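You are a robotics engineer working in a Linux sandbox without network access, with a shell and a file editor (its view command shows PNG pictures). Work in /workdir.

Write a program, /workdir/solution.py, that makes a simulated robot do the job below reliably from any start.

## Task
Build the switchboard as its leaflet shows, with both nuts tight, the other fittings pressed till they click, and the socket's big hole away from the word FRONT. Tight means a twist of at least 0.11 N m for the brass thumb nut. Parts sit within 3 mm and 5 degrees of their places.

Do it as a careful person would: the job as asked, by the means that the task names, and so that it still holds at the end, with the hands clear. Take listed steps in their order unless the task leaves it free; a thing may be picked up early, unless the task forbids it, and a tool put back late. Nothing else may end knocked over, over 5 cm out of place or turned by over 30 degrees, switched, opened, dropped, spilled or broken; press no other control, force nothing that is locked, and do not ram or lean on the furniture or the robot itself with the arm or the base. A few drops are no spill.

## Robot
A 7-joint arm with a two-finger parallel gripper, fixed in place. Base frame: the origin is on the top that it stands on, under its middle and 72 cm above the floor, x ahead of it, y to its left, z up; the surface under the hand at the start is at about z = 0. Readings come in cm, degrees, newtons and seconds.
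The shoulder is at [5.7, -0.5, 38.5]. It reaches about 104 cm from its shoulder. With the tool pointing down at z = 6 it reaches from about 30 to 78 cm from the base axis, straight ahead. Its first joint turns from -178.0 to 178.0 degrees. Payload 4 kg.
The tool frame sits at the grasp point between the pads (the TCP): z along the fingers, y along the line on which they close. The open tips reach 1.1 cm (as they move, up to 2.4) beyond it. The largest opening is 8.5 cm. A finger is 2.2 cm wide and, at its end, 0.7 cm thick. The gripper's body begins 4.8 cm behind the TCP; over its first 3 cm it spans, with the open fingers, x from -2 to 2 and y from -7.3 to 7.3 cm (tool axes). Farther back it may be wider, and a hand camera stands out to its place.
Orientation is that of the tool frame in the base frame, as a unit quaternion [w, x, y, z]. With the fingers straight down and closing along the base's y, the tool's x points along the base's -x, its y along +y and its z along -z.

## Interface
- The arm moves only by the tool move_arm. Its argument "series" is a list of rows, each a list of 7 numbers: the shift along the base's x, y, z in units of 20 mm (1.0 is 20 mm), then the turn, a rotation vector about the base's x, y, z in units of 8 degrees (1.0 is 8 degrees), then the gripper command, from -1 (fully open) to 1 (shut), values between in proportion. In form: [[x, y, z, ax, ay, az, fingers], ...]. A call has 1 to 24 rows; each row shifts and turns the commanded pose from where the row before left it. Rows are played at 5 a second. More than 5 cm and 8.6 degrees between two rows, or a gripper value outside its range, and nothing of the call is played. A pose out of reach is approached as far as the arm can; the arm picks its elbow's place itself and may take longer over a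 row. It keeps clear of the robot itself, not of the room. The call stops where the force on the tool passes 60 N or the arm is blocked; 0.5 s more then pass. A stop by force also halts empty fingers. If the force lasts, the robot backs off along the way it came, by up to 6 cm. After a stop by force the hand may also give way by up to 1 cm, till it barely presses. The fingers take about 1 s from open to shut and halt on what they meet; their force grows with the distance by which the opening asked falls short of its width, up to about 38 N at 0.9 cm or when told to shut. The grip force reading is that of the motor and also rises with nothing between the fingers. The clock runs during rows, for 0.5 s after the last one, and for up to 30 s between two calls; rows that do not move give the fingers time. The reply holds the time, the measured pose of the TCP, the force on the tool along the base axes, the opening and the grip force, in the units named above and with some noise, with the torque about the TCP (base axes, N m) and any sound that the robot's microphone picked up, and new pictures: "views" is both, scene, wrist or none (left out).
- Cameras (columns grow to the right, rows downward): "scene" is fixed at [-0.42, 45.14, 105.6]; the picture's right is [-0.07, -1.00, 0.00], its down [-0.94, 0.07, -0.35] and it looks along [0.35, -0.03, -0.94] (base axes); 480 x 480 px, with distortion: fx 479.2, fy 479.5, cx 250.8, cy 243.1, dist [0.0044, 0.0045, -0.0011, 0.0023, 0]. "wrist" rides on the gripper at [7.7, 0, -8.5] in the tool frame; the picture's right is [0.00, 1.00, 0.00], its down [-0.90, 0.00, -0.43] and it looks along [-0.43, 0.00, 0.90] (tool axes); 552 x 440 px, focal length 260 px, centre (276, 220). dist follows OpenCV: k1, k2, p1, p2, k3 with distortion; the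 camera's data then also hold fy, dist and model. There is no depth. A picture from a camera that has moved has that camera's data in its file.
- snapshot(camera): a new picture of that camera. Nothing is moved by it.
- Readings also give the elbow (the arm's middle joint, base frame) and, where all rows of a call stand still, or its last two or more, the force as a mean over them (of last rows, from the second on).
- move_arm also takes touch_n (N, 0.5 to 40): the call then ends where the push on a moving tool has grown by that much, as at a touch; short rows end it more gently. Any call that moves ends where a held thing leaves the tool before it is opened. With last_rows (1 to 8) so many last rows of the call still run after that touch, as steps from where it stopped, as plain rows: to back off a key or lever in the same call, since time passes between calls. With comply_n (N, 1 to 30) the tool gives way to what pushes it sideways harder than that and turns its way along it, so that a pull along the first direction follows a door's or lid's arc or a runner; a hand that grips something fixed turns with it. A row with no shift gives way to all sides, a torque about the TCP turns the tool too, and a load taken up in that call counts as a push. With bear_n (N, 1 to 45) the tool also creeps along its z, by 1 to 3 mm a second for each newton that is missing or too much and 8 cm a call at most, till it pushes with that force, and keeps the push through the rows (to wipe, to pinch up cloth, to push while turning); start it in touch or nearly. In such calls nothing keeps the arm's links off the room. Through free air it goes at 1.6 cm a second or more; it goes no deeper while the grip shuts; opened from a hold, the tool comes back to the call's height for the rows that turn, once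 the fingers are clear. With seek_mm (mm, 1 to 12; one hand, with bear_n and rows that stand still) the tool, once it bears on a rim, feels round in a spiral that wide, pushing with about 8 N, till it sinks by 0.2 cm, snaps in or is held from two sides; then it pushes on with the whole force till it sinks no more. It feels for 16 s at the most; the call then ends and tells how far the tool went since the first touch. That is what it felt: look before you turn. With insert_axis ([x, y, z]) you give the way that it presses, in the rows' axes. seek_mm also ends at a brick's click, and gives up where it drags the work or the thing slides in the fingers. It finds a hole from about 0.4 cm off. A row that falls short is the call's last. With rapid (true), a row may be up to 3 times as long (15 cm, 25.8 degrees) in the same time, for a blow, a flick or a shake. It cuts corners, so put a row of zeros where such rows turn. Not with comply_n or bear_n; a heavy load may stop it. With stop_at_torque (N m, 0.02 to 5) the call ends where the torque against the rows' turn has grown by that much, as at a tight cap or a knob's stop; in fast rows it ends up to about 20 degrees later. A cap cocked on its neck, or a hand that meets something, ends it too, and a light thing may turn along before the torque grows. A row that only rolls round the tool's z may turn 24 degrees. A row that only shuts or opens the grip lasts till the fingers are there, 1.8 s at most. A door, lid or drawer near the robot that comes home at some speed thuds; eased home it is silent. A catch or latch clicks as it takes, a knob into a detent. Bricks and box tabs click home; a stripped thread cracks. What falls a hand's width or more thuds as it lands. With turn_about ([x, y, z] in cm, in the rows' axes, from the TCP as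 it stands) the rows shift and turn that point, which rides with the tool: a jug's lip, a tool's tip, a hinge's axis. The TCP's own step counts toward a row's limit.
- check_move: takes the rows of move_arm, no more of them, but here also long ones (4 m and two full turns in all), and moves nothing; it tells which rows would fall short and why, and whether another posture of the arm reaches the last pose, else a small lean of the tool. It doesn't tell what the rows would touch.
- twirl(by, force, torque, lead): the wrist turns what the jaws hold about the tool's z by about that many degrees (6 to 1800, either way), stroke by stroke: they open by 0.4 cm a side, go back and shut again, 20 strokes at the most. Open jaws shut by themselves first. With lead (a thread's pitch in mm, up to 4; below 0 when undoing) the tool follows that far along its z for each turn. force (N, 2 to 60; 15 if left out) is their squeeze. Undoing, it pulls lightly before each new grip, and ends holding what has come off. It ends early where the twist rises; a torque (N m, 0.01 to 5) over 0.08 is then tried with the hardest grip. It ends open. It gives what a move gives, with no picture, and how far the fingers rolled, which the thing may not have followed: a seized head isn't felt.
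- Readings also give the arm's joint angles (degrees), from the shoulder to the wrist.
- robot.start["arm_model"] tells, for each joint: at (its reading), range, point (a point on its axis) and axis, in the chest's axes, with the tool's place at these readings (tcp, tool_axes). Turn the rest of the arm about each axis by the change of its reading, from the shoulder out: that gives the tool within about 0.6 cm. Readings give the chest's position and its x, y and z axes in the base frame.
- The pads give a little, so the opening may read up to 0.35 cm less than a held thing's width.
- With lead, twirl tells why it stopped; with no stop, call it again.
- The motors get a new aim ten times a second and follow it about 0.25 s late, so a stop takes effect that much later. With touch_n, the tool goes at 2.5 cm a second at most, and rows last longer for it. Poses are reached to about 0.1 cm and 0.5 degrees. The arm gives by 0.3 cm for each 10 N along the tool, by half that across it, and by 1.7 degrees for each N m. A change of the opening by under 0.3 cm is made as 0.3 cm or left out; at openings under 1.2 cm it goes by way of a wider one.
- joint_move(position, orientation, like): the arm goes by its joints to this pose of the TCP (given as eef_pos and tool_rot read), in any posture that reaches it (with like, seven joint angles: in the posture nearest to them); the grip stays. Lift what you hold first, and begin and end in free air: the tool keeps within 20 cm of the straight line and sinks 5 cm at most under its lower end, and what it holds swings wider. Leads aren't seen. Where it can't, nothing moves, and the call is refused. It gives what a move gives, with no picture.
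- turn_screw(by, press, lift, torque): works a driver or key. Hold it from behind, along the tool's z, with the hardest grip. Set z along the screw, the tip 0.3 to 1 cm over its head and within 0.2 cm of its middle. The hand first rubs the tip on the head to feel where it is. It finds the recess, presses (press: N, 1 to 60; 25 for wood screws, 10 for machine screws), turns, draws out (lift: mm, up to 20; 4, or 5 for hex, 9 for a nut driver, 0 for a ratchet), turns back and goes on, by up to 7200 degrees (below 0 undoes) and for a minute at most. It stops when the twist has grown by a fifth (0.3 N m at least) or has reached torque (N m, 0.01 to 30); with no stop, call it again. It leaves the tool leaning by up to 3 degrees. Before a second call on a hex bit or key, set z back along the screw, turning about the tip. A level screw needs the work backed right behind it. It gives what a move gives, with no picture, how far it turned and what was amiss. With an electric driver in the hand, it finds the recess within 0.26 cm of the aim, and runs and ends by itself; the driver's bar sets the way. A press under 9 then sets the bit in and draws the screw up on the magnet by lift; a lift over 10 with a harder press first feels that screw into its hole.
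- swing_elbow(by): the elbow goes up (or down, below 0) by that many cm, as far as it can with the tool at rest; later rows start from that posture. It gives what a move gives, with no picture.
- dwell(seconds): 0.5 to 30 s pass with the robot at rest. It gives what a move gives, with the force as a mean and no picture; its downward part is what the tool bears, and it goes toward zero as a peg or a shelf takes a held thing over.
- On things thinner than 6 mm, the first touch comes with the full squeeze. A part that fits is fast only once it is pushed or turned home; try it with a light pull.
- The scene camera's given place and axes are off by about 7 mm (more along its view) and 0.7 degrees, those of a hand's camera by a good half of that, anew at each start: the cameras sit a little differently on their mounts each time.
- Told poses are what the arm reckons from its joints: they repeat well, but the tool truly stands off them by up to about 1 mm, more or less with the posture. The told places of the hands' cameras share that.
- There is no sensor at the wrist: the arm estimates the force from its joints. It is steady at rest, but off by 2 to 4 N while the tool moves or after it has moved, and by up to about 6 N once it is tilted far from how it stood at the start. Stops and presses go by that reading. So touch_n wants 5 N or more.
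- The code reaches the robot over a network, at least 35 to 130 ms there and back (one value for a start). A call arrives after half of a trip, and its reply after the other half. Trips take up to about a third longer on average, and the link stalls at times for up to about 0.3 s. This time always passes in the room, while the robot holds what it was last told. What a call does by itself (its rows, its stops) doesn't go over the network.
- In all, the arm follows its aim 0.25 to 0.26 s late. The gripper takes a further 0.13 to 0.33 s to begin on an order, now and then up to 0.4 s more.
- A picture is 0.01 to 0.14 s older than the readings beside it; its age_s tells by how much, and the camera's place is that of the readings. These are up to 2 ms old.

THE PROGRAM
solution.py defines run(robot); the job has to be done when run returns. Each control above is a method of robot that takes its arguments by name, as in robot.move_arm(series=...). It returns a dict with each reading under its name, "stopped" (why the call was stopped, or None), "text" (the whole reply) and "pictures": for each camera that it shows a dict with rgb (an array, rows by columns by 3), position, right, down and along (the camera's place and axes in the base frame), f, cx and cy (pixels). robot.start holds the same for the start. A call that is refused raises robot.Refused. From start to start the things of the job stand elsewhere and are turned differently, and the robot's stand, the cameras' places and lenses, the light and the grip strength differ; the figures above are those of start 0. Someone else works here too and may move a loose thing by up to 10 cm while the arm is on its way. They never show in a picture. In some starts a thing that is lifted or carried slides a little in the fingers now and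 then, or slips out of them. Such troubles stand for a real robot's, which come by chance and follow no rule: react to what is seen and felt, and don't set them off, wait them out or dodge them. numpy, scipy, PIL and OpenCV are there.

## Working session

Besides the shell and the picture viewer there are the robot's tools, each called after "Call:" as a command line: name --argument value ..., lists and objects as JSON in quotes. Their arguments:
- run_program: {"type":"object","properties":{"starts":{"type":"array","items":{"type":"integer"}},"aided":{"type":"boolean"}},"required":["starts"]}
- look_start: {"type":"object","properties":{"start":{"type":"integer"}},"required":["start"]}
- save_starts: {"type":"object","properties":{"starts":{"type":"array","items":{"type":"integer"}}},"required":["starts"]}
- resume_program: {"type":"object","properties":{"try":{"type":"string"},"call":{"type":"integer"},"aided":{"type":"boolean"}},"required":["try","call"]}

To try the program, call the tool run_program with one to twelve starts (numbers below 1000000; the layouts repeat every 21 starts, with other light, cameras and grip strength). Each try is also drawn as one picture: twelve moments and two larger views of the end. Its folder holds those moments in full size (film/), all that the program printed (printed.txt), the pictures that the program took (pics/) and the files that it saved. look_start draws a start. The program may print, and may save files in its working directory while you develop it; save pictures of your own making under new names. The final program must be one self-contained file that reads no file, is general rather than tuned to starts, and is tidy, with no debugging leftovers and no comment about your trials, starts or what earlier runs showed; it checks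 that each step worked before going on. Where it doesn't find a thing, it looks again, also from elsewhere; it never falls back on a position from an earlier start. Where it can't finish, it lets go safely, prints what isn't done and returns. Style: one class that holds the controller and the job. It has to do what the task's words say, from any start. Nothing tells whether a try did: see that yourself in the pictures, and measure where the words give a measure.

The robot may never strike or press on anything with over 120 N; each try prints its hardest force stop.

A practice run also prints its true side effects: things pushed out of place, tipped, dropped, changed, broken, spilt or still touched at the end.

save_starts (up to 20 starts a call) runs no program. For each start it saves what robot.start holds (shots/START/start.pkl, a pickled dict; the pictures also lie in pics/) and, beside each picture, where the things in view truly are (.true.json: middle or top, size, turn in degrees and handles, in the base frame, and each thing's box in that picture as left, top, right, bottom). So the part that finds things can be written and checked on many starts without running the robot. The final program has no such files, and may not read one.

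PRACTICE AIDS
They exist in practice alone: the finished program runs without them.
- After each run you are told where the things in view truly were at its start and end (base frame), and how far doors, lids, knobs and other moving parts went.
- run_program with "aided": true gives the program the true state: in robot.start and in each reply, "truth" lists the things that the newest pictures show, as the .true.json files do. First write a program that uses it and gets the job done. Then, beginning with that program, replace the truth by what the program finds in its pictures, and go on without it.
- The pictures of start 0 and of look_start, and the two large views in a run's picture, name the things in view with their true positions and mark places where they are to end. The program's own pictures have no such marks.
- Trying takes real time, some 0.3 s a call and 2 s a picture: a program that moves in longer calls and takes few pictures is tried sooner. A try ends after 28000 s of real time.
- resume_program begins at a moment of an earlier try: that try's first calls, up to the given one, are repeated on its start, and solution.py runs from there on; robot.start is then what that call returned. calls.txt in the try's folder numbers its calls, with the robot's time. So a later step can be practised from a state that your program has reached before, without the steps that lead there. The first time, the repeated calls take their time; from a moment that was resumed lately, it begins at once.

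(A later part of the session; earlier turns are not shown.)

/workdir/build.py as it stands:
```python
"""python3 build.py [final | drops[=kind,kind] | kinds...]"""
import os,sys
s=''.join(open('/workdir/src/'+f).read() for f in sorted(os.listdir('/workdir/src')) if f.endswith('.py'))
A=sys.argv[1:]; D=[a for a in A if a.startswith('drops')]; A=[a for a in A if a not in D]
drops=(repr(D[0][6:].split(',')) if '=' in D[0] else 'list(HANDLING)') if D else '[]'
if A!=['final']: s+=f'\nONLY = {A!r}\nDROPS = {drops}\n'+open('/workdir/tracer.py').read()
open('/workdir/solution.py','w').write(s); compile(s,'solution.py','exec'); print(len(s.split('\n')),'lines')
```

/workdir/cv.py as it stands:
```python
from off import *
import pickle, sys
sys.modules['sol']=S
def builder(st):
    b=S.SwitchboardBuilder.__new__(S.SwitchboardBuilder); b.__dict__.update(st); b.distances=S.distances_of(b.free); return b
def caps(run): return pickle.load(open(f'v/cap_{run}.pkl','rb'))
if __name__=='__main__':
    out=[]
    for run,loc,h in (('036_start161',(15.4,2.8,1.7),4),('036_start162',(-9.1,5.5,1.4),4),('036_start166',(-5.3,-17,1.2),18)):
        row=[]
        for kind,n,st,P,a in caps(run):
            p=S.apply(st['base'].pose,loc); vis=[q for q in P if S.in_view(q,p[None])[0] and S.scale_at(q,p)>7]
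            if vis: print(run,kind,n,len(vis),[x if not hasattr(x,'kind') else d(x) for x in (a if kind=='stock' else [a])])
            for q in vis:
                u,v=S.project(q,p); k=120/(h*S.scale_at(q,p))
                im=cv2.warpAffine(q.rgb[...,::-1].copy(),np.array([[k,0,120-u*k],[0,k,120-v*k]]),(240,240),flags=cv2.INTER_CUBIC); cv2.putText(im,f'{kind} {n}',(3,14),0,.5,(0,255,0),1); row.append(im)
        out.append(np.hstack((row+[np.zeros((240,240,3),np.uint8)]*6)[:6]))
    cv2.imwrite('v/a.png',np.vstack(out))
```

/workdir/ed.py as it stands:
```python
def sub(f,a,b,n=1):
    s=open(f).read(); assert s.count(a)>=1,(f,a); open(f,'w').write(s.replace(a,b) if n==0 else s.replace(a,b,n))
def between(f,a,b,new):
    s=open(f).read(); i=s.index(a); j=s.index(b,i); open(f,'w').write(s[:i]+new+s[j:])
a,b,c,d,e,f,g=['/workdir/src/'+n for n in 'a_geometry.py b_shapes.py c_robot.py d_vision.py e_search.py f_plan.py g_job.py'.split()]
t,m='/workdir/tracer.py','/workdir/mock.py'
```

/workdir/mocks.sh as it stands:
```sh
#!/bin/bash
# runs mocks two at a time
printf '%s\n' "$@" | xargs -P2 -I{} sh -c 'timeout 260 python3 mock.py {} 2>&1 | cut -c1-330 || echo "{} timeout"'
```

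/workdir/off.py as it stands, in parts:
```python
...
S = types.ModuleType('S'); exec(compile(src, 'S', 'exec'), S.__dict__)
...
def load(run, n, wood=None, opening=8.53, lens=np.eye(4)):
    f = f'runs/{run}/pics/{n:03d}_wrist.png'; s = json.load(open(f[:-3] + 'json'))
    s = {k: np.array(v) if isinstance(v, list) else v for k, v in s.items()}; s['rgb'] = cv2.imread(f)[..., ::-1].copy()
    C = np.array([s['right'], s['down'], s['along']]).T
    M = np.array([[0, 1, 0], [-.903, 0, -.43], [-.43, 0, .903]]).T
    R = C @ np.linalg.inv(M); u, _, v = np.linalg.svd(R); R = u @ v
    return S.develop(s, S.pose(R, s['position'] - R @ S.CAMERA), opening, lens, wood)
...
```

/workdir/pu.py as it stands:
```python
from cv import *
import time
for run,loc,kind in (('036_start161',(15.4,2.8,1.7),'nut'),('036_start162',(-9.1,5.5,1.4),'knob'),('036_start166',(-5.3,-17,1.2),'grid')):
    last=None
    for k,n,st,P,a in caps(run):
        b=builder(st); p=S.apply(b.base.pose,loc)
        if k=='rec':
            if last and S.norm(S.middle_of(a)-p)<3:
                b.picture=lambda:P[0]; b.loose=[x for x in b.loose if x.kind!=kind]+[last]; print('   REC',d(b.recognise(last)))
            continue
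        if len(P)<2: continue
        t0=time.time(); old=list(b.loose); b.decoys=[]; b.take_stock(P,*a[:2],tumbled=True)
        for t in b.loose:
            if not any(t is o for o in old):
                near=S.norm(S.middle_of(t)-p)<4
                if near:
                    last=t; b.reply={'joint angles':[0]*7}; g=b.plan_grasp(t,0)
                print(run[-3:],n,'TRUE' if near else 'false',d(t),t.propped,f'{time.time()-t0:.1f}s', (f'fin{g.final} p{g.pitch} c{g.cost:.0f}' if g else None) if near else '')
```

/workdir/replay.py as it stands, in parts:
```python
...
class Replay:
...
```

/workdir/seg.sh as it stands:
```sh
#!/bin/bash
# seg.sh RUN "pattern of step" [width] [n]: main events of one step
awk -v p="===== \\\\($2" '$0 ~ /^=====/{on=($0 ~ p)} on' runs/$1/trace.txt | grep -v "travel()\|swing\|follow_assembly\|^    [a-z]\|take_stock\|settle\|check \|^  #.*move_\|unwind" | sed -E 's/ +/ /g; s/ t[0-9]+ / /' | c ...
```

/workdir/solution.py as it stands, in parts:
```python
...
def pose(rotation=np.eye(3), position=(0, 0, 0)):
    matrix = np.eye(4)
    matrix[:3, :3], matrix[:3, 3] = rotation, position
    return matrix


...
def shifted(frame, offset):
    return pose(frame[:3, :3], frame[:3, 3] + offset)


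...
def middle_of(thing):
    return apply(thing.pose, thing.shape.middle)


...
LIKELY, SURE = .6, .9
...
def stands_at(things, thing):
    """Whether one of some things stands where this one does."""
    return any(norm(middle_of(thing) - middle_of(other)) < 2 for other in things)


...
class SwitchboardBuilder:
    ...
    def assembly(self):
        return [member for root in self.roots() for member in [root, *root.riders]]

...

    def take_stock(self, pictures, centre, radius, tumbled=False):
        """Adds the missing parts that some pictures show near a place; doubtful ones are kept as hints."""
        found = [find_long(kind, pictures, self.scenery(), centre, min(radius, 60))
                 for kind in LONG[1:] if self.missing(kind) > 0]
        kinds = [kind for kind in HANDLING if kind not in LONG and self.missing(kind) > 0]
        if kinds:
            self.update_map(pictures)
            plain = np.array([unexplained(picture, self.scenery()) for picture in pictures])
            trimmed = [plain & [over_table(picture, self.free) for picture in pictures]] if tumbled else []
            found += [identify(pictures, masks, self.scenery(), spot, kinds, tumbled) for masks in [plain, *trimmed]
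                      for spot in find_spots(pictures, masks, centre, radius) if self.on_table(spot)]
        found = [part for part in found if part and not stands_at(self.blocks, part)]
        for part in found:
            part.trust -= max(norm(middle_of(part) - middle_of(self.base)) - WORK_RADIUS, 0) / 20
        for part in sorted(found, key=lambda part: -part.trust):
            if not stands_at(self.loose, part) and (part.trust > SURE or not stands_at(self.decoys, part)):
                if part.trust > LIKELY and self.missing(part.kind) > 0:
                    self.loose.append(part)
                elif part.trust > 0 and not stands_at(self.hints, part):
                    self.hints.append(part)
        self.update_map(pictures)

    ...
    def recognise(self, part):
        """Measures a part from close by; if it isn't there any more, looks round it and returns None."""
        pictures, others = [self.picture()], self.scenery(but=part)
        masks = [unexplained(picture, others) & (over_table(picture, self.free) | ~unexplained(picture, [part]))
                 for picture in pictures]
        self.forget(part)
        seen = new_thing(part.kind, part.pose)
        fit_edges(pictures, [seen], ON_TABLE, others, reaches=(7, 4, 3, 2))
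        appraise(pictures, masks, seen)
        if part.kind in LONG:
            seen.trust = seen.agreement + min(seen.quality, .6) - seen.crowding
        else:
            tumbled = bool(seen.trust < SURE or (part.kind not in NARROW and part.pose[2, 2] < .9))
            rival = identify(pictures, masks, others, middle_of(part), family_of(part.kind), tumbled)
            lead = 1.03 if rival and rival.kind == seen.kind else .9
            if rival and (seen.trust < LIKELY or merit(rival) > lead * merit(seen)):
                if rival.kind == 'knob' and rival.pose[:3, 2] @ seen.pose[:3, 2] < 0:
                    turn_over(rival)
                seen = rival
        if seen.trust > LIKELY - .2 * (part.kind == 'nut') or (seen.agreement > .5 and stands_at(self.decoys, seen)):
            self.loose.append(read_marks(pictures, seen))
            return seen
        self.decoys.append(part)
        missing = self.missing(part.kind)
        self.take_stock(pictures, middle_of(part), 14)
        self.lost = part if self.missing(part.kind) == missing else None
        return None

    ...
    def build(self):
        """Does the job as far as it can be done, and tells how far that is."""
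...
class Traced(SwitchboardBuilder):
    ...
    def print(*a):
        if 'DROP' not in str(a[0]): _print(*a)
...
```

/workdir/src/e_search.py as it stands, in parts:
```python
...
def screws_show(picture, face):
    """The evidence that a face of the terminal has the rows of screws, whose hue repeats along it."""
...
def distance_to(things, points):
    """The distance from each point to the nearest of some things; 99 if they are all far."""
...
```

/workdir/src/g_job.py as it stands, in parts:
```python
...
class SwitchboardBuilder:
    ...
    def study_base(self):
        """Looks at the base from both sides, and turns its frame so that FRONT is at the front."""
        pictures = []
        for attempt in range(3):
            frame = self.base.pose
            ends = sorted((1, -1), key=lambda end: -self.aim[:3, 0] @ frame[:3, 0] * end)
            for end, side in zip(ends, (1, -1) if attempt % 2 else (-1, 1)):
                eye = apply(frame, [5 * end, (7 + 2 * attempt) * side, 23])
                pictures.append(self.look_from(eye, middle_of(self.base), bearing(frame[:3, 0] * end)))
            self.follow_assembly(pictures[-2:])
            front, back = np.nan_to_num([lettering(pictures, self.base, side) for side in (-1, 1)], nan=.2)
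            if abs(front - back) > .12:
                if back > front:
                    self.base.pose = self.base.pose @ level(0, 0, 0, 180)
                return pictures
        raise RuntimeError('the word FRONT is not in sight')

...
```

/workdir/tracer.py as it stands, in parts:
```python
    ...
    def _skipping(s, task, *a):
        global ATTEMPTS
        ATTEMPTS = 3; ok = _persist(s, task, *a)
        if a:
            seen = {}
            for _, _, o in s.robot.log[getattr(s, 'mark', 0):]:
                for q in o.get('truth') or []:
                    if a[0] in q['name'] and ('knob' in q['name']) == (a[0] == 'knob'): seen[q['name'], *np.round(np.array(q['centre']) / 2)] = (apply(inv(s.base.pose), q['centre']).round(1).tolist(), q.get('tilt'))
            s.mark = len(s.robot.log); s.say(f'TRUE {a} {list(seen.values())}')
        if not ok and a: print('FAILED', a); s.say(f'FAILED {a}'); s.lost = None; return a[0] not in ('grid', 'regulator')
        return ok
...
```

View /workdir/v/a.png

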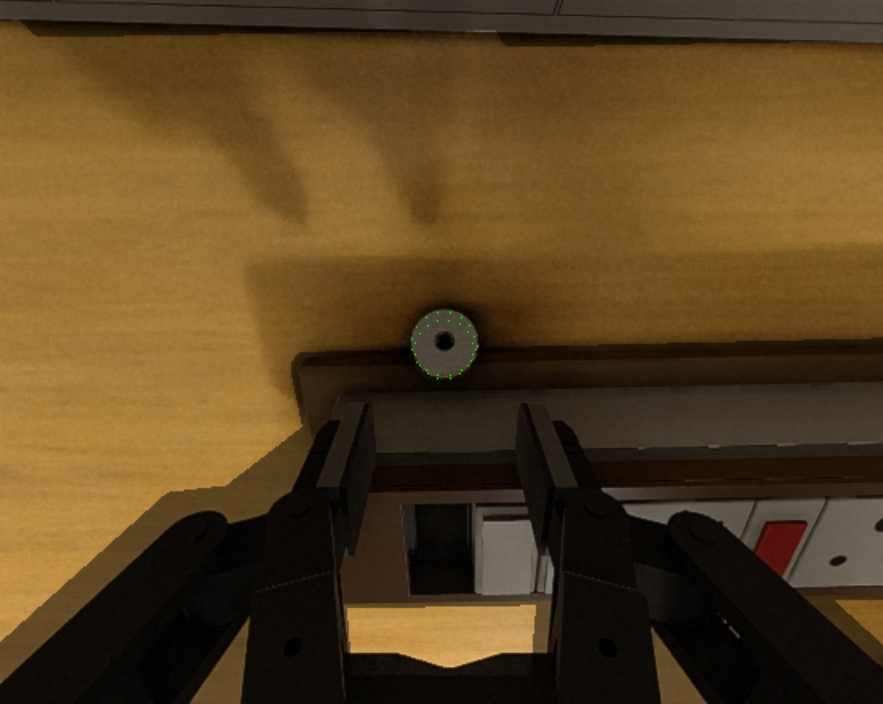

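```bash
cd /workdir && cat > e55.py <<'E'
from ed import *
sub(g, '''            if not stands_at(self.loose, part) and (part.trust > SURE or not stands_at(self.decoys, part)):
''', '''            dismissed = sum(stands_at([decoy], part) for decoy in self.decoys) > 2 * self.beside_assembly(part)
            if not stands_at(self.loose, part) and (part.trust > SURE or not dismissed):
''')
sub(g, "    def take_stock(self", '''    def beside_assembly(self, part):
        return distance_to(self.assembly(), middle_of(part)[None])[0] < 2.5

    def take_stock(self''')
sub(g, '''        if seen.trust > LIKELY - .2 * (part.kind == 'nut') or (seen.agreement > .5 and stands_at(self.decoys, seen)):
''', '''        allowance = .2 * (part.kind == 'nut') + .7 * seen.crowding * self.beside_assembly(seen)
        if seen.trust + allowance > LIKELY or (seen.agreement > .5 and stands_at(self.decoys, seen)):
''')
E
PYTHONPATH=. python3 e55.py; python3 pu.py | grep -A1 "162 786"; cat > ht.py <<'E'
"""screw evidence of held terminals"""
import sys
from replay import *
from off import S
for run in sys.argv[1:]:
    run='runs/'+run; m=load(run+'/solution.py'); r=Replay(run); r.log=r.log[:60]
    class B(m.Traced):
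        def dump(s): pass
        def measure_hold(s, picture):
            ok=super().measure_hold(picture)
            if s.held.kind!='terminal': raise Done
            face=S.shifted(s.held.pose,s.held.pose[:3,2]*1.5); print(run[-3:],f'{S.screws_show(picture,face):.2f}',end='; '); return ok
    try: B(r).build()
    except Done: pass
E
(timeout 280 python3 ht.py 032_start128 032_start129 032_start130 032_start131 032_start132 032_start133 &  timeout 280 python3 ht.py 032_start134 032_start135 032_start136 032_start137 032_start138 032_start139; wait)
```

```text
162 786 TRUE knob[35.74 46.37  1.45] z[-0.56  0.   -0.83] ag0.69 q0.76 cr0.22 si0.72 tr0.91 True 10.2s finFalse p0 c456
   REC knob[35.67 46.32  1.45] z[-0.56 -0.   -0.83] ag0.50 q0.80 cr0.66 si1.00 tr0.45
134 0.20; 135 0.14; 136 0.10; 137 0.18; 138 0.12; 139 0.12; 128 0.12; 129 0.12; 130 0.12; 131 0.14; 132 0.13; 133 0.12; 
```

```bash
cd /workdir && sed -i 's/for side in (-1, 1)\]$/for side in (-1, 1)]/' src/g_job.py && ./mocks.sh 6,s1,s4 12,s3 7,s3,m12 6,a6
```

```text
Setback: the grid slipped out of the fingers.
The switchboard is built.
== 12,s3 t 972 compute 82 calls 353 pics 48 lifts 21 refusals 0 noway 0 swings 12 [] []
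Setback: the terminal slipped out of the fingers.
Setback: the terminal slipped out of the fingers.
The switchboard is built.
== 6,s1,s4 t 1039 compute 98 calls 403 pics 60 lifts 24 refusals 3 noway 0 swings 11 [] []
Setback: the nut slipped out of the fingers.
The switchboard is built.
== 7,s3,m12 t 987 compute 82 calls 386 pics 50 lifts 23 refusals 18 noway 0 swings 8 ['moved grid', 'joint at its end', 'joint at its end', 'joint_move', 'joint at its end', 'joint at its end'] []
Setback: the rocker slipped out of the fingers.
The switchboard is built.
== 6,a6 t 1162 compute 136 calls 446 pics 76 lifts 22 refusals 3 noway 0 swings 17 [] []
```

```bash
cd /workdir && grep -h FAILED runs/036_*/printed.txt /dev/null | head -0; for r in runs/036_*; do echo $r $(grep -c DROP.*row $r/trace.txt) $(grep "^FAILED" $r/trace.txt | tr '\n' ' '); done; ./seg.sh 036_start162 "'rocker', -9.4" 200 30; grep "^TRUE ('rocker', -9.4" runs/036_start162/trace.txt | cut -c1-700
```

```text
runs/036_start160 13 FAILED ('nut', -12.4) FAILED ('nut', 12.4)
runs/036_start161 12 FAILED ('nut', 12.4)
runs/036_start162 13 FAILED ('rocker', -9.4) FAILED ('knob', -1.175)
runs/036_start163 13 FAILED ('terminal', 0)
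runs/036_start164 13 FAILED ('nut', 12.4)
runs/036_start165 13
runs/036_start166 2 FAILED ('grid', 0)
runs/036_start167 13 FAILED ('nut', -12.4)
===== ('rocker', -9.4) t=865.7
#246 plan_grasp() -> grasp[14. 50. 3. 2. 16. -5.] fin0 p-16 sk12 w4.5 c137 
#248 recognise() -> rocker[45.78 11.05 1.91] y-1.9 up1.00 ag0.63 tr1.11 
#248 plan_grasp() -> grasp[ 14. 45. 5. 2. 8. -16.] fin1 p-8 sk0 w4.5 c1 
#254 take() -> False w6.05 
#254 plan_grasp() -> grasp[ 14. 45. 5. 2. 8. -16.] fin1 p-8 sk0 w4.5 c1 
#256 recognise() -> rocker[43.88 10.55 1.1 ] y-2.0 up0.05 ag0.86 tr1.24 
#256 plan_grasp() -> grasp[14. 49. 3. 1. 16. -4.] fin0 p-16 sk12 w4.5 c134 
#261 take() -> True w4.68 [-2.72 0. 2.64] rot[54.17 -0. -0. ]
#261 plan_set_down(-9.4) -> P[10.29 38.46 3.43][71. -6. 85.] 
#261 plan_set_down(-9.4) -> P[15.46 29.58 3.43][ -30. 65. -155.] 
#267 plan_grasp() -> grasp[ 76. 33. 5. -6. 6. -136.] fin1 p8 sk0 w4.5 c7 
#270 recognise() -> rocker[16.41 28.45 1.92] y120.5 up1.00 ag0.86 tr1.42 
#270 plan_grasp() -> grasp[ 76. 34. 5. -6. 6. -136.] fin1 p8 sk0 w4.5 c5 
#275 take() -> True w4.46 [-0.01 0. 4.91] rot[ 7.97 -0. -0. ]
DROP rocker row 6/26 at [ 5.2 -14.12 7.56]
!! #277 travel: DROP
#282 search(rocker, -9.4) -> None 
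#282 plan_grasp() -> grasp[ 96. 28. 3. -15. -4. 106.] fin0 p-16 sk0 w4.5 c133 
#285 recognise() -> rocker[12.42 31.12 1.1 ] y-158.0 up0.05 ag0.83 tr1.41 
#285 plan_grasp() -> grasp[ 96. 28. 3. -15. -4. 106.] fin0 p-16 sk0 w4.5 c129 
#290 take() -> True w4.46 [-2.78 0. 2.69] rot[54.17 0. -0. ]
#290 plan_set_down(-9.4) -> P[15.44 29.61 3.51][ -30. 65. -155.] 
!! #292 travel: the rocker slipped out of the fingers
#298 search(rocker, -9.4) -> None 
#298 plan_grasp() -> grasp[84. 41. 3. 3. 8. 3.] fin0 p-8 sk0 w3.7 c205 
#300 recognise() -> rocker[ 8.33 36.84 1.1 ] y175.7 up0.05 ag0.81 tr1.39 
#300 plan_grasp() -> grasp[84. 41. 3. 3. 8. 2.] fin0 p-8 sk0 w3.7 c204 
#305 take() -> True w3.89 [0. 1.85 1.52] rot[ 0. -57.3 -0. ]
#305 plan_set_down(-9.4) -> P[16.47 28.34 2.6 ][3. 8. 3.] 
TRUE ('rocker', -9.4) [([-21.9, 10.1, 1.1], 87), ([-30.1, -6.2, 1.1], 87), ([26.3, 13.9, 1.1], 87), ([26.7, 13.1, 1.1], 87), ([26.7, 13.8, 4.4], 87), ([12.3, -6.8, 17.3], 32), ([8.6, -14.4, 3.7], 87), ([8.5, -14.3, 1.9], 0), ([8.2, -14.5, 5.2], 0), ([5.5, -18.0, 1.1], 87), ([5.8, -18.7, 4.4], 87), ([-0.1, -22.2, 1.1], 87), ([-0.5, -22.1, 4.4], 86), ([8.6, -13.7, 1.1], 86)]
```

```bash
cd /workdir && sed -i 's/ATTEMPTS = 3; ok/ATTEMPTS = 4; ok/' tracer.py && python3 build.py drops=terminal,grid,nut,cover,knob terminal grid nut regulator cover knob
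```

```text
2138 lines
```

Call:
run_program --starts '[168,169,170,171,172,173,174,175,176,177,178,179]' --aided true

```text
start 168: the program ran to its end; ended at 865 s after 266 calls; force stops 0; side effects: none; picture: runs/037_start168/film.png
truly, at the start (base frame, cm): switchboard base middle [29.6, 35.3, 3.7], turned -88.0 degrees; grid frame middle [20.1, 32.2, 0.4], turned -90.0 degrees; terminal block middle [27.1, 70.2, 0.8], turned -75.0 degrees; brass thumb nut middle [36.0, 64.8, 0.5], turned -4.0 degrees; brass thumb nut middle [21.4, 11.8, 0.5], turned -52.0 degrees; rocker module middle [21.6, 56.6, 1.1], turned -92.0 degrees; rocker module middle [52.7, 77.3, 1.1], turned -58.0 degrees; rocker module middle [38.2, 12.5, 1.1], turned -80.0 degrees; fan regulator module middle [12.4, 49.5, 2.3], turned 51.0 degrees; red indicator module middle [52.8, 8.8, 1.1], turned 133.0 degrees; socket module middle [23.9, 79.8, 1.8], turned 77.0 degrees; black charger module middle [39.7, 59.4, 1.1], turned 55.0 degrees; cover plate middle [40.1, 31.5, 0.7], turned -90.0 degrees; regulator knob middle [12.2, 35.5, 0.8], turned -139.0 degrees; ball top middle [38.8, -2.2, 1.6], turned -90.0 degrees; arcade stick leaflet middle [58.1, -20.5, 13.3], turned -90.0 degrees
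truly, at the end (base frame, cm): switchboard base middle [29.6, 35.3, 3.7], turned -88.0 degrees; grid frame middle [29.6, 35.3, 6.0], turned -88.0 degrees; terminal block middle [29.6, 35.3, 2.4], turned -88.0 degrees; rocker module middle [21.6, 56.6, 1.1], turned -92.0 degrees; rocker module middle [52.7, 77.3, 1.1], turned -58.0 degrees; rocker module middle [38.2, 12.5, 1.1], turned -80.0 degrees; fan regulator module middle [29.5, 36.5, 6.5], turned 91.0 degrees; red indicator module middle [52.8, 8.8, 1.1], turned 133.0 degrees; socket module middle [23.9, 79.8, 1.8], turned 77.0 degrees; black charger module middle [39.7, 59.4, 1.1], turned 55.0 degrees; cover plate middle [29.6, 35.3, 7.1], turned -88.0 degrees; regulator knob middle [29.5, 36.5, 8.6], turned -165.0 degrees; switchboard leaflet middle [57.0, 45.8, 13.3], turned -88.0 degrees; steel thumb nut middle [28.8, 3.5, 0.5], turned -90.0 degrees; steel thumb nut middle [34.8, 3.5, 0.5], turned -90.0 degrees
The switchboard is built.
t 864.7 calls 266

start 169: the program ran to its end; ended at 921 s after 292 calls; force stops 0; side effects: none; picture: runs/037_start169/film.png
truly, at the start (base frame, cm): switchboard base middle [31.2, 30.1, 3.7], turned -88.0 degrees; grid frame middle [18.8, 30.1, 0.4], turned -99.0 degrees; terminal block middle [35.2, 50.9, 0.8], turned -46.0 degrees; brass thumb nut middle [19.1, 47.8, 0.5], turned 103.0 degrees; brass thumb nut middle [13.4, 12.1, 0.5], turned -64.0 degrees; rocker module middle [14.1, 62.2, 1.1], turned 131.0 degrees; rocker module middle [26.2, 50.7, 1.1], turned -45.0 degrees; rocker module middle [23.5, 6.4, 1.1], turned 26.0 degrees; fan regulator module middle [44.6, 68.6, 2.3], turned 3.0 degrees; red indicator module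 middle [44.3, 10.2, 1.1], turned 114.0 degrees; socket module middle [28.2, 60.4, 1.8], turned -177.0 degrees; black charger module middle [17.1, 71.0, 1.1], turned -7.0 degrees; cover plate middle [40.8, 30.0, 0.7], turned -90.0 degrees; regulator knob middle [31.4, 77.4, 0.8], turned -52.0 degrees
truly, at the end (base frame, cm): switchboard base middle [31.1, 29.9, 3.7], turned -89.0 degrees; grid frame middle [31.1, 29.9, 6.0], turned -88.0 degrees; rocker module middle [14.1, 62.2, 1.1], turned 131.0 degrees; rocker module middle [26.2, 50.7, 1.1], turned -45.0 degrees; rocker module middle [23.5, 6.4, 1.1], turned 26.0 degrees; fan regulator module middle [31.1, 31.1, 6.5], turned 92.0 degrees; red indicator module middle [44.3, 10.2, 1.1], turned 114.0 degrees; socket module middle [28.2, 60.4, 1.8], turned -177.0 degrees; black charger module middle [17.1, 71.0, 1.1], turned -7.0 degrees; cover plate middle [31.1, 29.9, 7.1], turned -89.0 degrees; regulator knob middle [31.1, 31.1, 8.6], turned 58.0 degrees; switchboard leaflet middle [56.0, 37.2, 13.3], turned -91.0 degrees; steel thumb nut middle [34.8, -1.5, 0.5], turned -90.0 degrees; steel thumb nut middle [28.8, -1.5, 0.5], turned -90.0 degrees
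The switchboard is built.
t 921.4 calls 292

start 170: the program ran to its end; ended at 658 s after 246 calls; force stops 0; side effects: none; picture: runs/037_start170/film.png
truly, at the start (base frame, cm): switchboard base middle [29.7, 32.5, 3.7], turned -89.0 degrees; grid frame middle [15.8, 30.6, 0.4], turned -102.0 degrees; terminal block middle [33.5, 60.7, 0.8], turned 175.0 degrees; brass thumb nut middle [24.6, 59.5, 0.5], turned -93.0 degrees; brass thumb nut middle [33.6, 2.7, 0.5], turned 40.0 degrees; rocker module middle [15.1, 62.0, 1.1], turned -56.0 degrees; rocker module middle [33.0, 75.2, 1.1], turned 49.0 degrees; rocker module middle [51.0, 7.3, 1.1], turned 25.0 degrees; fan regulator module middle [11.9, 73.1, 2.3], turned 11.0 degrees; red indicator module middle [40.1, 9.7, 1.1], turned 39.0 degrees; socket module middle [17.9, 50.9, 1.8], turned 142.0 degrees; black charger module middle [25.1, 65.3, 1.1], turned -90.0 degrees; cover plate middle [41.6, 28.8, 0.7], turned -90.0 degrees; regulator knob middle [42.7, 74.6, 0.8], turned -69.0 degrees
truly, at the end (base frame, cm): switchboard base middle [29.6, 32.5, 3.7], turned -88.0 degrees; grid frame middle [29.6, 32.5, 6.0], turned -88.0 degrees; terminal block middle [29.6, 32.5, 2.4], turned -88.0 degrees; brass thumb nut middle [36.1, 66.8, 1.0], turned -105.0 degrees; brass thumb nut middle [29.3, 44.9, 6.8], turned 109.0 degrees; rocker module middle [15.1, 62.0, 1.1], turned -56.0 degrees; rocker module middle [33.0, 75.2, 1.1], turned 49.0 degrees; rocker module middle [51.0, 7.3, 1.1], turned 25.0 degrees; fan regulator module middle [29.5, 33.7, 6.5], turned 92.0 degrees; red indicator module middle [40.1, 9.7, 1.1], turned 39.0 degrees; socket module middle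 [17.9, 50.9, 1.8], turned 142.0 degrees; black charger module middle [25.1, 65.3, 1.1], turned -90.0 degrees; cover plate middle [29.6, 32.5, 7.1], turned -88.0 degrees; regulator knob middle [29.5, 33.7, 8.6], turned -95.0 degrees; switchboard leaflet middle [56.7, 40.4, 13.3], turned -88.0 degrees; steel thumb nut middle [34.8, -1.5, 0.5], turned -90.0 degrees
Setback: the nut is out of reach.
Setback: the nut is out of reach.
Setback: the nut is out of reach.
FAILED ('nut', 12.4)
The switchboard is built.
t 658.0 calls 246

start 171: the program ran to its end; ended at 1402 s after 392 calls; force stops 0; side effects: none; picture: runs/037_start171/film.png
truly, at the start (base frame, cm): switchboard base middle [30.2, 28.1, 3.7], turned -90.0 degrees; grid frame middle [18.2, 28.4, 0.4], turned -85.0 degrees; terminal block middle [28.8, 75.6, 0.8], turned -150.0 degrees; brass thumb nut middle [32.0, 47.3, 0.5], turned 43.0 degrees; brass thumb nut middle [18.0, 9.3, 0.5], turned -58.0 degrees; rocker module middle [13.4, 69.2, 1.1], turned 38.0 degrees; rocker module middle [15.4, 48.8, 1.1], turned 73.0 degrees; rocker module middle [30.3, 5.5, 1.1], turned -99.0 degrees; fan regulator module middle [22.1, 60.5, 2.3], turned -80.0 degrees; red indicator module middle [37.0, 8.0, 1.1], turned -84.0 degrees; socket module middle [36.5, 60.2, 1.8], turned -97.0 degrees; black charger module middle [31.6, 52.9, 1.1], turned 81.0 degrees; cover plate middle [40.5, 32.4, 0.7], turned -90.0 degrees; regulator knob middle [29.7, 66.1, 0.8], turned -108.0 degrees; switchboard leaflet middle [55.6, 38.7, 13.3], turned -92.0 degrees; steel thumb nut middle [34.8, -1.5, 0.5], turned -90.0 degrees
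truly, at the end (base frame, cm): switchboard base middle [30.1, 28.1, 3.7], turned -90.0 degrees; grid frame middle [30.0, 28.1, 6.0], turned -90.0 degrees; rocker module middle [13.4, 69.2, 1.1], turned 38.0 degrees; rocker module middle [15.4, 48.8, 1.1], turned 73.0 degrees; rocker module middle [30.3, 5.5, 1.1], turned -99.0 degrees; fan regulator module middle [30.1, 29.3, 6.5], turned -90.0 degrees; red indicator module middle [37.0, 8.0, 1.1], turned -84.0 degrees; socket module middle [36.5, 60.2, 1.8], turned -97.0 degrees; black charger module middle [31.6, 52.9, 1.1], turned 81.0 degrees; cover plate middle [30.0, 28.1, 7.1], turned -90.0 degrees; regulator knob middle [30.1, 29.3, 8.6], turned -98.0 degrees; switchboard leaflet middle [55.6, 38.7, 13.3], turned -92.0 degrees; steel thumb nut middle [34.8, -1.5, 0.5], turned -90.0 degrees; steel thumb nut middle [28.8, -1.5, 0.5], turned -90.0 degrees
Setback: the nut slipped out of the fingers.
Setback: the nut does not run down its stud.
The switchboard is built.
t 1401.7 calls 392

start 172: the program ran to its end; ended at 1698 s after 717 calls; force stops 0; side effects: none; picture: runs/037_start172/film.png
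truly, at the start (base frame, cm): switchboard base middle [30.3, 25.0, 3.7], turned -90.0 degrees; grid frame middle [20.1, 25.2, 0.4], turned -87.0 degrees; terminal block middle [38.3, 55.9, 0.8], turned -68.0 degrees; brass thumb nut middle [26.8, 46.4, 0.5], turned -20.0 degrees; brass thumb nut middle [30.2, 4.9, 0.5], turned 171.0 degrees; rocker module middle [21.0, 47.8, 1.1], turned 34.0 degrees; rocker module middle [23.7, 72.2, 1.1], turned -38.0 degrees; rocker module middle [52.4, 5.2, 1.1], turned -97.0 degrees; fan regulator module middle [47.4, 59.4, 2.3], turned 67.0 degrees; red indicator module middle [41.5, 10.8, 1.1], turned 74.0 degrees; socket module middle [19.1, 57.6, 1.8], turned 124.0 degrees; black charger module middle [14.9, 67.7, 1.1], turned 29.0 degrees; cover plate middle [39.8, 32.0, 0.7], turned -87.0 degrees; regulator knob middle [10.7, 32.4, 0.8], turned -99.0 degrees; switchboard leaflet middle [58.2, 32.1, 13.3], turned -90.0 degrees; steel thumb nut middle [34.8, -6.5, 0.5], turned -90.0 degrees
truly, at the end (base frame, cm): switchboard base middle [31.1, 25.1, 3.7], turned -93.0 degrees; grid frame middle [31.0, 25.1, 6.0], turned -93.0 degrees; terminal block middle [31.1, 25.1, 2.4], turned -93.0 degrees; brass thumb nut middle [30.2, 29.7, 2.1], turned -133.0 degrees; brass thumb nut middle [31.7, 37.4, 6.8], turned -153.0 degrees; rocker module middle [21.0, 47.8, 1.1], turned 34.0 degrees; rocker module middle [23.7, 72.2, 1.1], turned -38.0 degrees; rocker module middle [52.4, 5.2, 1.1], turned -97.0 degrees; fan regulator module middle [31.1, 26.2, 6.5], turned 87.0 degrees; red indicator module middle [41.5, 10.8, 1.1], turned 74.0 degrees; socket module middle [19.1, 57.6, 1.8], turned 124.0 degrees; black charger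 module middle [14.9, 67.7, 1.1], turned 29.0 degrees; cover plate middle [24.1, 26.9, 1.3], turned -92.0 degrees; regulator knob middle [31.1, 26.2, 8.6], turned -135.0 degrees; switchboard leaflet middle [58.2, 32.1, 13.3], turned -90.0 degrees
Setback: the nut is not in sight.
Setback: the nut is not in sight.
Setback: the nut is not in sight.
FAILED ('nut', 12.4)
Setback: the cover does not go in.
Setback: the cover does not go in.
Setback: the cover does not go in.
FAILED ('cover', 0)
The switchboard is built.
t 1698.0 calls 717

start 173: the program ran to its end; ended at 1044 s after 332 calls; force stops 0; side effects: none; picture: runs/037_start173/film.png
truly, at the start (base frame, cm): switchboard base middle [30.3, 40.0, 3.7], turned -90.0 degrees; grid frame middle [20.7, 42.8, 0.4], turned -90.0 degrees; terminal block middle [39.7, 57.9, 0.8], turned -126.0 degrees; brass thumb nut middle [11.2, 51.8, 0.5], turned 169.0 degrees; brass thumb nut middle [10.9, 27.3, 0.5], turned -76.0 degrees; rocker module middle [19.9, 64.8, 1.1], turned 78.0 degrees; rocker module middle [15.4, 73.6, 1.1], turned 92.0 degrees; rocker module middle [40.0, 11.0, 1.1], turned 168.0 degrees; fan regulator module middle [7.9, 41.2, 2.3], turned -150.0 degrees; red indicator module middle [32.8, 16.9, 1.1], turned -134.0 degrees; socket module middle [34.7, 76.2, 1.8], turned -118.0 degrees; black charger module middle [30.9, 68.3, 1.1], turned -164.0 degrees; cover plate middle [43.2, 35.2, 0.7], turned -89.0 degrees; regulator knob middle [20.3, 81.2, 0.8], turned 85.0 degrees; switchboard leaflet middle [57.9, 51.5, 13.3], turned -90.0 degrees
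truly, at the end (base frame, cm): switchboard base middle [30.1, 40.0, 3.7], turned -91.0 degrees; grid frame middle [30.1, 40.0, 6.0], turned -91.0 degrees; terminal block middle [30.1, 40.0, 2.4], turned -90.0 degrees; brass thumb nut middle [29.9, 27.6, 6.8], turned 96.0 degrees; brass thumb nut middle [30.3, 52.4, 6.8], turned -128.0 degrees; rocker module middle [19.8, 64.8, 1.1], turned 87.0 degrees; rocker module middle [15.2, 74.1, 1.1], turned 101.0 degrees; rocker module middle [40.0, 11.0, 1.1], turned 168.0 degrees; fan regulator module middle [30.2, 41.2, 6.5], turned -91.0 degrees; red indicator module middle [32.8, 16.9, 1.1], turned -134.0 degrees; cover plate middle [20.6, 58.9, 2.3], turned -82.0 degrees; regulator knob middle [30.2, 41.2, 8.6], turned 55.0 degrees; switchboard leaflet middle [57.9, 51.5, 13.3], turned -90.0 degrees; steel thumb nut middle [28.8, 8.5, 0.5], turned -90.0 degrees; steel thumb nut middle [34.8, 8.5, 0.5], turned -90.0 degrees; shaft sleeve middle [30.8, 2.5, 1.7], turned -90.0 degrees
Setback: the cover could not be lined up.
Setback: the cover does not go in.
Setback: the cover does not go in.
FAILED ('cover', 0)
The switchboard is built.
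t 1044.2 calls 332

start 174: the program ran to its end; ended at 1285 s after 320 calls; force stops 0; side effects: none; picture: runs/037_start174/film.png
truly, at the start (base frame, cm): switchboard base middle [26.0, 28.6, 3.7], turned -93.0 degrees; grid frame middle [14.0, 26.7, 0.4], turned -90.0 degrees; terminal block middle [3.1, 56.3, 0.8], turned 2.0 degrees; brass thumb nut middle [10.0, 45.2, 0.5], turned -76.0 degrees; brass thumb nut middle [19.9, 4.2, 0.5], turned -17.0 degrees; rocker module middle [23.4, 62.1, 1.1], turned -165.0 degrees; rocker module middle [31.6, 72.9, 1.1], turned 179.0 degrees; rocker module middle [51.9, 13.9, 1.1], turned -18.0 degrees; fan regulator module middle [25.8, 54.2, 2.3], turned 160.0 degrees; red indicator module middle [31.9, 8.6, 1.1], turned -84.0 degrees; socket module middle [33.0, 56.7, 1.8], turned -96.0 degrees; black charger module middle [5.1, 37.6, 1.1], turned -134.0 degrees; cover plate middle [35.8, 30.0, 0.7], turned -90.0 degrees; regulator knob middle [25.2, 68.9, 0.8], turned -60.0 degrees
truly, at the end (base frame, cm): switchboard base middle [26.0, 28.6, 3.7], turned -93.0 degrees; grid frame middle [26.0, 28.6, 6.0], turned -92.0 degrees; terminal block middle [26.0, 28.6, 2.4], turned -92.0 degrees; rocker module middle [23.4, 62.1, 1.1], turned -165.0 degrees; rocker module middle [31.6, 72.9, 1.1], turned 179.0 degrees; rocker module middle [51.9, 13.9, 1.1], turned -18.0 degrees; fan regulator module middle [26.0, 29.8, 6.5], turned -92.0 degrees; red indicator module middle [31.9, 8.6, 1.1], turned -84.0 degrees; socket module middle [33.0, 56.7, 1.8], turned -96.0 degrees; black charger module middle [5.1, 37.6, 1.1], turned -134.0 degrees; cover plate middle [26.0, 28.6, 7.1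], turned -92.0 degrees; regulator knob middle [26.0, 29.8, 8.6], turned -66.0 degrees; switchboard leaflet middle [51.8, 47.2, 13.3], turned -86.0 degrees
Setback: the nut does not run down its stud.
The switchboard is built.
t 1285.1 calls 320

start 175: the program ran to its end; ended at 834 s after 260 calls; force stops 0; side effects: none; picture: runs/037_start175/film.png
truly, at the start (base frame, cm): switchboard base middle [30.2, -25.7, 3.7], turned 178.0 degrees; grid frame middle [31.2, -15.5, 0.4], turned 179.0 degrees; terminal block middle [68.6, -38.9, 0.8], turned 50.0 degrees; brass thumb nut middle [57.1, -21.8, 0.5], turned 88.0 degrees; brass thumb nut middle [9.8, -15.5, 0.5], turned 153.0 degrees; rocker module middle [29.8, -2.5, 1.1], turned -25.0 degrees; rocker module middle [51.5, -28.4, 1.1], turned -122.0 degrees; rocker module middle [10.8, -36.4, 1.1], turned -156.0 degrees; fan regulator module middle [72.4, -15.2, 2.3], turned -52.0 degrees; red indicator module middle [4.6, -25.5, 1.1], turned -132.0 degrees; socket module middle [60.5, -11.0, 1.8], turned 62.0 degrees; black charger module middle [59.6, -36.3, 1.1], turned -173.0 degrees; cover plate middle [29.5, -36.9, 0.7], turned -177.0 degrees; regulator knob middle [62.9, -24.6, 0.8], turned -153.0 degrees; switchboard leaflet middle [39.3, -52.1, 13.3], turned -180.0 degrees
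truly, at the end (base frame, cm): switchboard base middle [30.2, -25.7, 3.7], turned 178.0 degrees; grid frame middle [30.2, -25.7, 6.0], turned 178.0 degrees; terminal block middle [30.2, -25.7, 2.4], turned -2.0 degrees; rocker module middle [29.8, -2.5, 1.1], turned -25.0 degrees; rocker module middle [51.5, -28.4, 1.1], turned -122.0 degrees; rocker module middle [10.8, -36.4, 1.1], turned -156.0 degrees; fan regulator module middle [31.4, -25.7, 6.5], turned -2.0 degrees; red indicator module middle [4.6, -25.5, 1.1], turned -132.0 degrees; socket module middle [60.5, -11.0, 1.8], turned 62.0 degrees; black charger module middle [59.6, -36.3, 1.1], turned -173.0 degrees; cover plate middle [30.2, -25.7, 7.1], turned 178.0 degrees; regulator knob middle [31.4, -25.7, 8.6], turned 149.0 degrees; switchboard leaflet middle [39.3, -52.1, 13.3], turned -180.0 degrees
The switchboard is built.
t 834.4 calls 260

start 176: the program ran to its end; ended at 1288 s after 413 calls; force stops 0; side effects: none; picture: runs/037_start176/film.png
truly, at the start (base frame, cm): switchboard base middle [30.5, 37.5, 3.7], turned -93.0 degrees; grid frame middle [16.6, 35.4, 0.4], turned -85.0 degrees; terminal block middle [20.6, 64.3, 0.8], turned -62.0 degrees; brass thumb nut middle [23.3, 57.0, 0.5], turned 17.0 degrees; brass thumb nut middle [24.0, 13.8, 0.5], turned -105.0 degrees; rocker module middle [22.2, 76.0, 1.1], turned 110.0 degrees; rocker module middle [30.7, 68.3, 1.1], turned -75.0 degrees; rocker module middle [37.1, 9.3, 1.1], turned -30.0 degrees; fan regulator module middle [40.0, 56.4, 2.3], turned -109.0 degrees; red indicator module middle [51.5, 12.6, 1.1], turned -63.0 degrees; socket module middle [39.0, 65.1, 1.8], turned -72.0 degrees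; black charger module middle [16.9, 54.0, 1.1], turned -14.0 degrees; cover plate middle [41.5, 36.3, 0.7], turned -89.0 degrees; regulator knob middle [52.4, 70.2, 0.8], turned -18.0 degrees; switchboard leaflet middle [57.1, 40.2, 13.3], turned -88.0 degrees; steel thumb nut middle [34.8, 3.5, 0.5], turned -90.0 degrees
truly, at the end (base frame, cm): switchboard base middle [30.5, 37.5, 3.7], turned -93.0 degrees; grid frame middle [30.4, 37.6, 6.0], turned -93.0 degrees; terminal block middle [30.5, 37.5, 2.4], turned -93.0 degrees; rocker module middle [22.2, 76.0, 1.1], turned 110.0 degrees; rocker module middle [30.7, 68.3, 1.1], turned -75.0 degrees; rocker module middle [37.1, 9.3, 1.1], turned -30.0 degrees; fan regulator module middle [30.5, 38.7, 6.5], turned -93.0 degrees; red indicator module middle [51.5, 12.6, 1.1], turned -63.0 degrees; socket module middle [39.0, 65.1, 1.8], turned -72.0 degrees; black charger module middle [16.9, 54.0, 1.1], turned -14.0 degrees; cover plate middle [30.4, 37.6, 7.1], turned -93.0 degrees; regulator knob middle [30.5, 38.7, 8.6], turned -160.0 degrees; switchboard leaflet middle [57.1, 40.2, 13.3], turned -88.0 degrees; steel thumb nut middle [28.8, 3.5, 0.5], turned -90.0 degrees; steel thumb nut middle [34.8, 3.5, 0.5], turned -90.0 degrees
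Setback: the terminal could not be taken.
Setback: the grid does not go down.
The switchboard is built.
t 1287.9 calls 413

start 177: the program ran to its end; ended at 1474 s after 478 calls; force stops 0; side effects: none; picture: runs/037_start177/film.png
truly, at the start (base frame, cm): switchboard base middle [24.9, 38.4, 3.7], turned -89.0 degrees; grid frame middle [15.3, 35.0, 0.4], turned -90.0 degrees; terminal block middle [7.6, 29.4, 0.8], turned -140.0 degrees; brass thumb nut middle [24.2, 64.3, 0.5], turned -173.0 degrees; brass thumb nut middle [26.3, 18.3, 0.5], turned -33.0 degrees; rocker module middle [35.0, 84.7, 1.1], turned 30.0 degrees; rocker module middle [24.5, 75.0, 1.1], turned -1.0 degrees; rocker module middle [36.2, 14.3, 1.1], turned 71.0 degrees; fan regulator module middle [34.4, 62.6, 2.3], turned 80.0 degrees; red indicator module middle [38.2, 5.2, 1.1], turned 87.0 degrees; socket module middle [7.4, 65.1, 1.8], turned -150.0 degrees; black charger module middle [5.8, 55.8, 1.1], turned 58.0 degrees; cover plate middle [37.7, 41.9, 0.7], turned -92.0 degrees; regulator knob middle [4.9, 43.2, 0.8], turned 174.0 degrees; switchboard leaflet middle [53.3, 35.2, 13.3], turned -90.0 degrees; steel thumb nut middle [29.8, 3.5, 0.5], turned -90.0 degrees
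truly, at the end (base frame, cm): switchboard base middle [25.1, 38.5, 3.7], turned -88.0 degrees; grid frame middle [25.1, 38.6, 6.0], turned -89.0 degrees; terminal block middle [25.1, 38.5, 2.4], turned -89.0 degrees; brass thumb nut middle [25.5, 26.1, 6.8], turned 151.0 degrees; brass thumb nut middle [24.8, 50.9, 6.8], turned -61.0 degrees; rocker module middle [35.0, 84.7, 1.1], turned 30.0 degrees; rocker module middle [24.5, 75.0, 1.1], turned -1.0 degrees; rocker module middle [36.2, 14.3, 1.1], turned 71.0 degrees; fan regulator module middle [25.1, 39.7, 6.5], turned 91.0 degrees; red indicator module middle [38.2, 5.2, 1.1], turned 87.0 degrees; socket module middle [7.4, 65.1, 1.8], turned -150.0 degrees; black charger module middle [5.8, 55.8, 1.1], turned 58.0 degrees; cover plate middle [16.8, 38.6, 0.7], turned -87.0 degrees; regulator knob middle [25.1, 39.7, 8.6], turned 146.0 degrees; switchboard leaflet middle [53.3, 35.2, 13.3], turned -90.0 degrees; steel thumb nut middle [23.8, 3.5, 0.5], turned -90.0 degrees
Setback: the terminal could not be taken.
Setback: the terminal could not be taken.
Setback: the cover could not be lined up.
Setback: the cover does not go in.
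Setback: the cover could not be lined up.
FAILED ('cover', 0)
The switchboard is built.
t 1474.4 calls 478

start 178: the program ran to its end; ended at 1648 s after 724 calls; force stops 0; side effects: none; picture: runs/037_start178/film.png
truly, at the start (base frame, cm): switchboard base middle [31.6, 25.3, 3.7], turned -88.0 degrees; grid frame middle [20.2, 28.2, 0.4], turned -90.0 degrees; terminal block middle [32.1, 68.7, 0.8], turned -77.0 degrees; brass thumb nut middle [23.1, 45.6, 0.5], turned -73.0 degrees; brass thumb nut middle [27.7, 4.2, 0.5], turned -75.0 degrees; rocker module middle [27.0, 65.2, 1.1], turned -84.0 degrees; rocker module middle [39.2, 56.4, 1.1], turned -50.0 degrees; rocker module middle [16.9, 8.9, 1.1], turned -43.0 degrees; fan regulator module middle [17.2, 46.3, 2.3], turned -90.0 degrees; red indicator module middle [43.8, 1.5, 1.1], turned -17.0 degrees; socket module middle [47.6, 59.6, 1.8], turned 141.0 degrees; black charger module middle [26.8, 52.5, 1.1], turned 75.0 degrees; cover plate middle [42.1, 28.2, 0.7], turned -88.0 degrees; regulator knob middle [42.1, 71.0, 0.8], turned -179.0 degrees; switchboard leaflet middle [56.9, 32.0, 13.3], turned -90.0 degrees
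truly, at the end (base frame, cm): switchboard base middle [31.6, 25.3, 3.7], turned -88.0 degrees; grid frame middle [31.6, 25.3, 6.0], turned -88.0 degrees; terminal block middle [31.6, 25.3, 2.4], turned -88.0 degrees; brass thumb nut middle [31.4, 31.5, 2.1], turned 115.0 degrees; rocker module middle [27.0, 65.2, 1.1], turned -84.0 degrees; rocker module middle [39.2, 56.4, 1.1], turned -50.0 degrees; rocker module middle [16.9, 8.9, 1.1], turned -43.0 degrees; fan regulator module middle [31.6, 26.4, 6.5], turned -88.0 degrees; red indicator module middle [43.8, 1.5, 1.1], turned -17.0 degrees; socket module middle [47.6, 59.6, 1.8], turned 141.0 degrees; black charger module middle [26.8, 52.5, 1.1], turned 75.0 degrees; cover plate middle [31.6, 25.3, 7.1], turned -88.0 degrees; regulator knob middle [31.6, 26.4, 8.6], turned -27.0 degrees; switchboard leaflet middle [56.9, 32.0, 13.3], turned -90.0 degrees
Setback: the nut is not in sight.
Setback: the nut is not in sight.
Setback: the nut is not in sight.
FAILED ('nut', 12.4)
Setback: the regulator does not go in.
The switchboard is built.
t 1647.9 calls 724

start 179: the program ran to its end; ended at 1031 s after 324 calls; force stops 0; side effects: none; picture: runs/037_start179/film.png
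truly, at the start (base frame, cm): switchboard base middle [30.2, 35.1, 3.7], turned -87.0 degrees; grid frame middle [19.8, 33.9, 0.4], turned -93.0 degrees; terminal block middle [11.3, 54.0, 0.8], turned -177.0 degrees; brass thumb nut middle [22.5, 54.9, 0.5], turned 176.0 degrees; brass thumb nut middle [13.2, 22.7, 0.5], turned -95.0 degrees; rocker module middle [16.5, 61.0, 1.1], turned 0.0 degrees; rocker module middle [13.8, 73.8, 1.1], turned -80.0 degrees; rocker module middle [32.9, 13.9, 1.1], turned 44.0 degrees; fan regulator module middle [42.5, 75.8, 2.3], turned 60.0 degrees; red indicator module middle [48.6, 10.1, 1.1], turned 71.0 degrees; socket module middle [39.6, 62.1, 1.8], turned -49.0 degrees; black charger module middle [31.9, 59.0, 1.1], turned -100.0 degrees; cover plate middle [40.9, 32.7, 0.7], turned -92.0 degrees; regulator knob middle [13.0, 37.9, 0.8], turned 105.0 degrees; switchboard leaflet middle [57.5, 46.4, 13.3], turned -90.0 degrees
truly, at the end (base frame, cm): switchboard base middle [30.0, 35.0, 3.7], turned -87.0 degrees; grid frame middle [30.0, 35.0, 6.0], turned -86.0 degrees; terminal block middle [30.0, 35.0, 2.4], turned 93.0 degrees; rocker module middle [16.5, 61.0, 1.1], turned 0.0 degrees; rocker module middle [13.8, 73.8, 1.1], turned -80.0 degrees; rocker module middle [32.9, 13.9, 1.1], turned 44.0 degrees; fan regulator module middle [29.9, 36.2, 6.5], turned 93.0 degrees; red indicator module middle [48.6, 10.1, 1.1], turned 71.0 degrees; socket module middle [39.6, 62.1, 1.8], turned -49.0 degrees; black charger module middle [31.9, 59.0, 1.1], turned -100.0 degrees; cover plate middle [30.0, 35.4, 7.1], turned -86.0 degrees; regulator knob middle [29.9, 36.2, 8.6], turned 77.0 degrees; switchboard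 leaflet middle [57.5, 46.4, 13.3], turned -90.0 degrees; steel thumb nut middle [28.8, 3.5, 0.5], turned -90.0 degrees; steel thumb nut middle [34.8, 3.5, 0.5], turned -90.0 degrees
In place, but no click was heard: regulator, cover.
t 1030.5 calls 324
```

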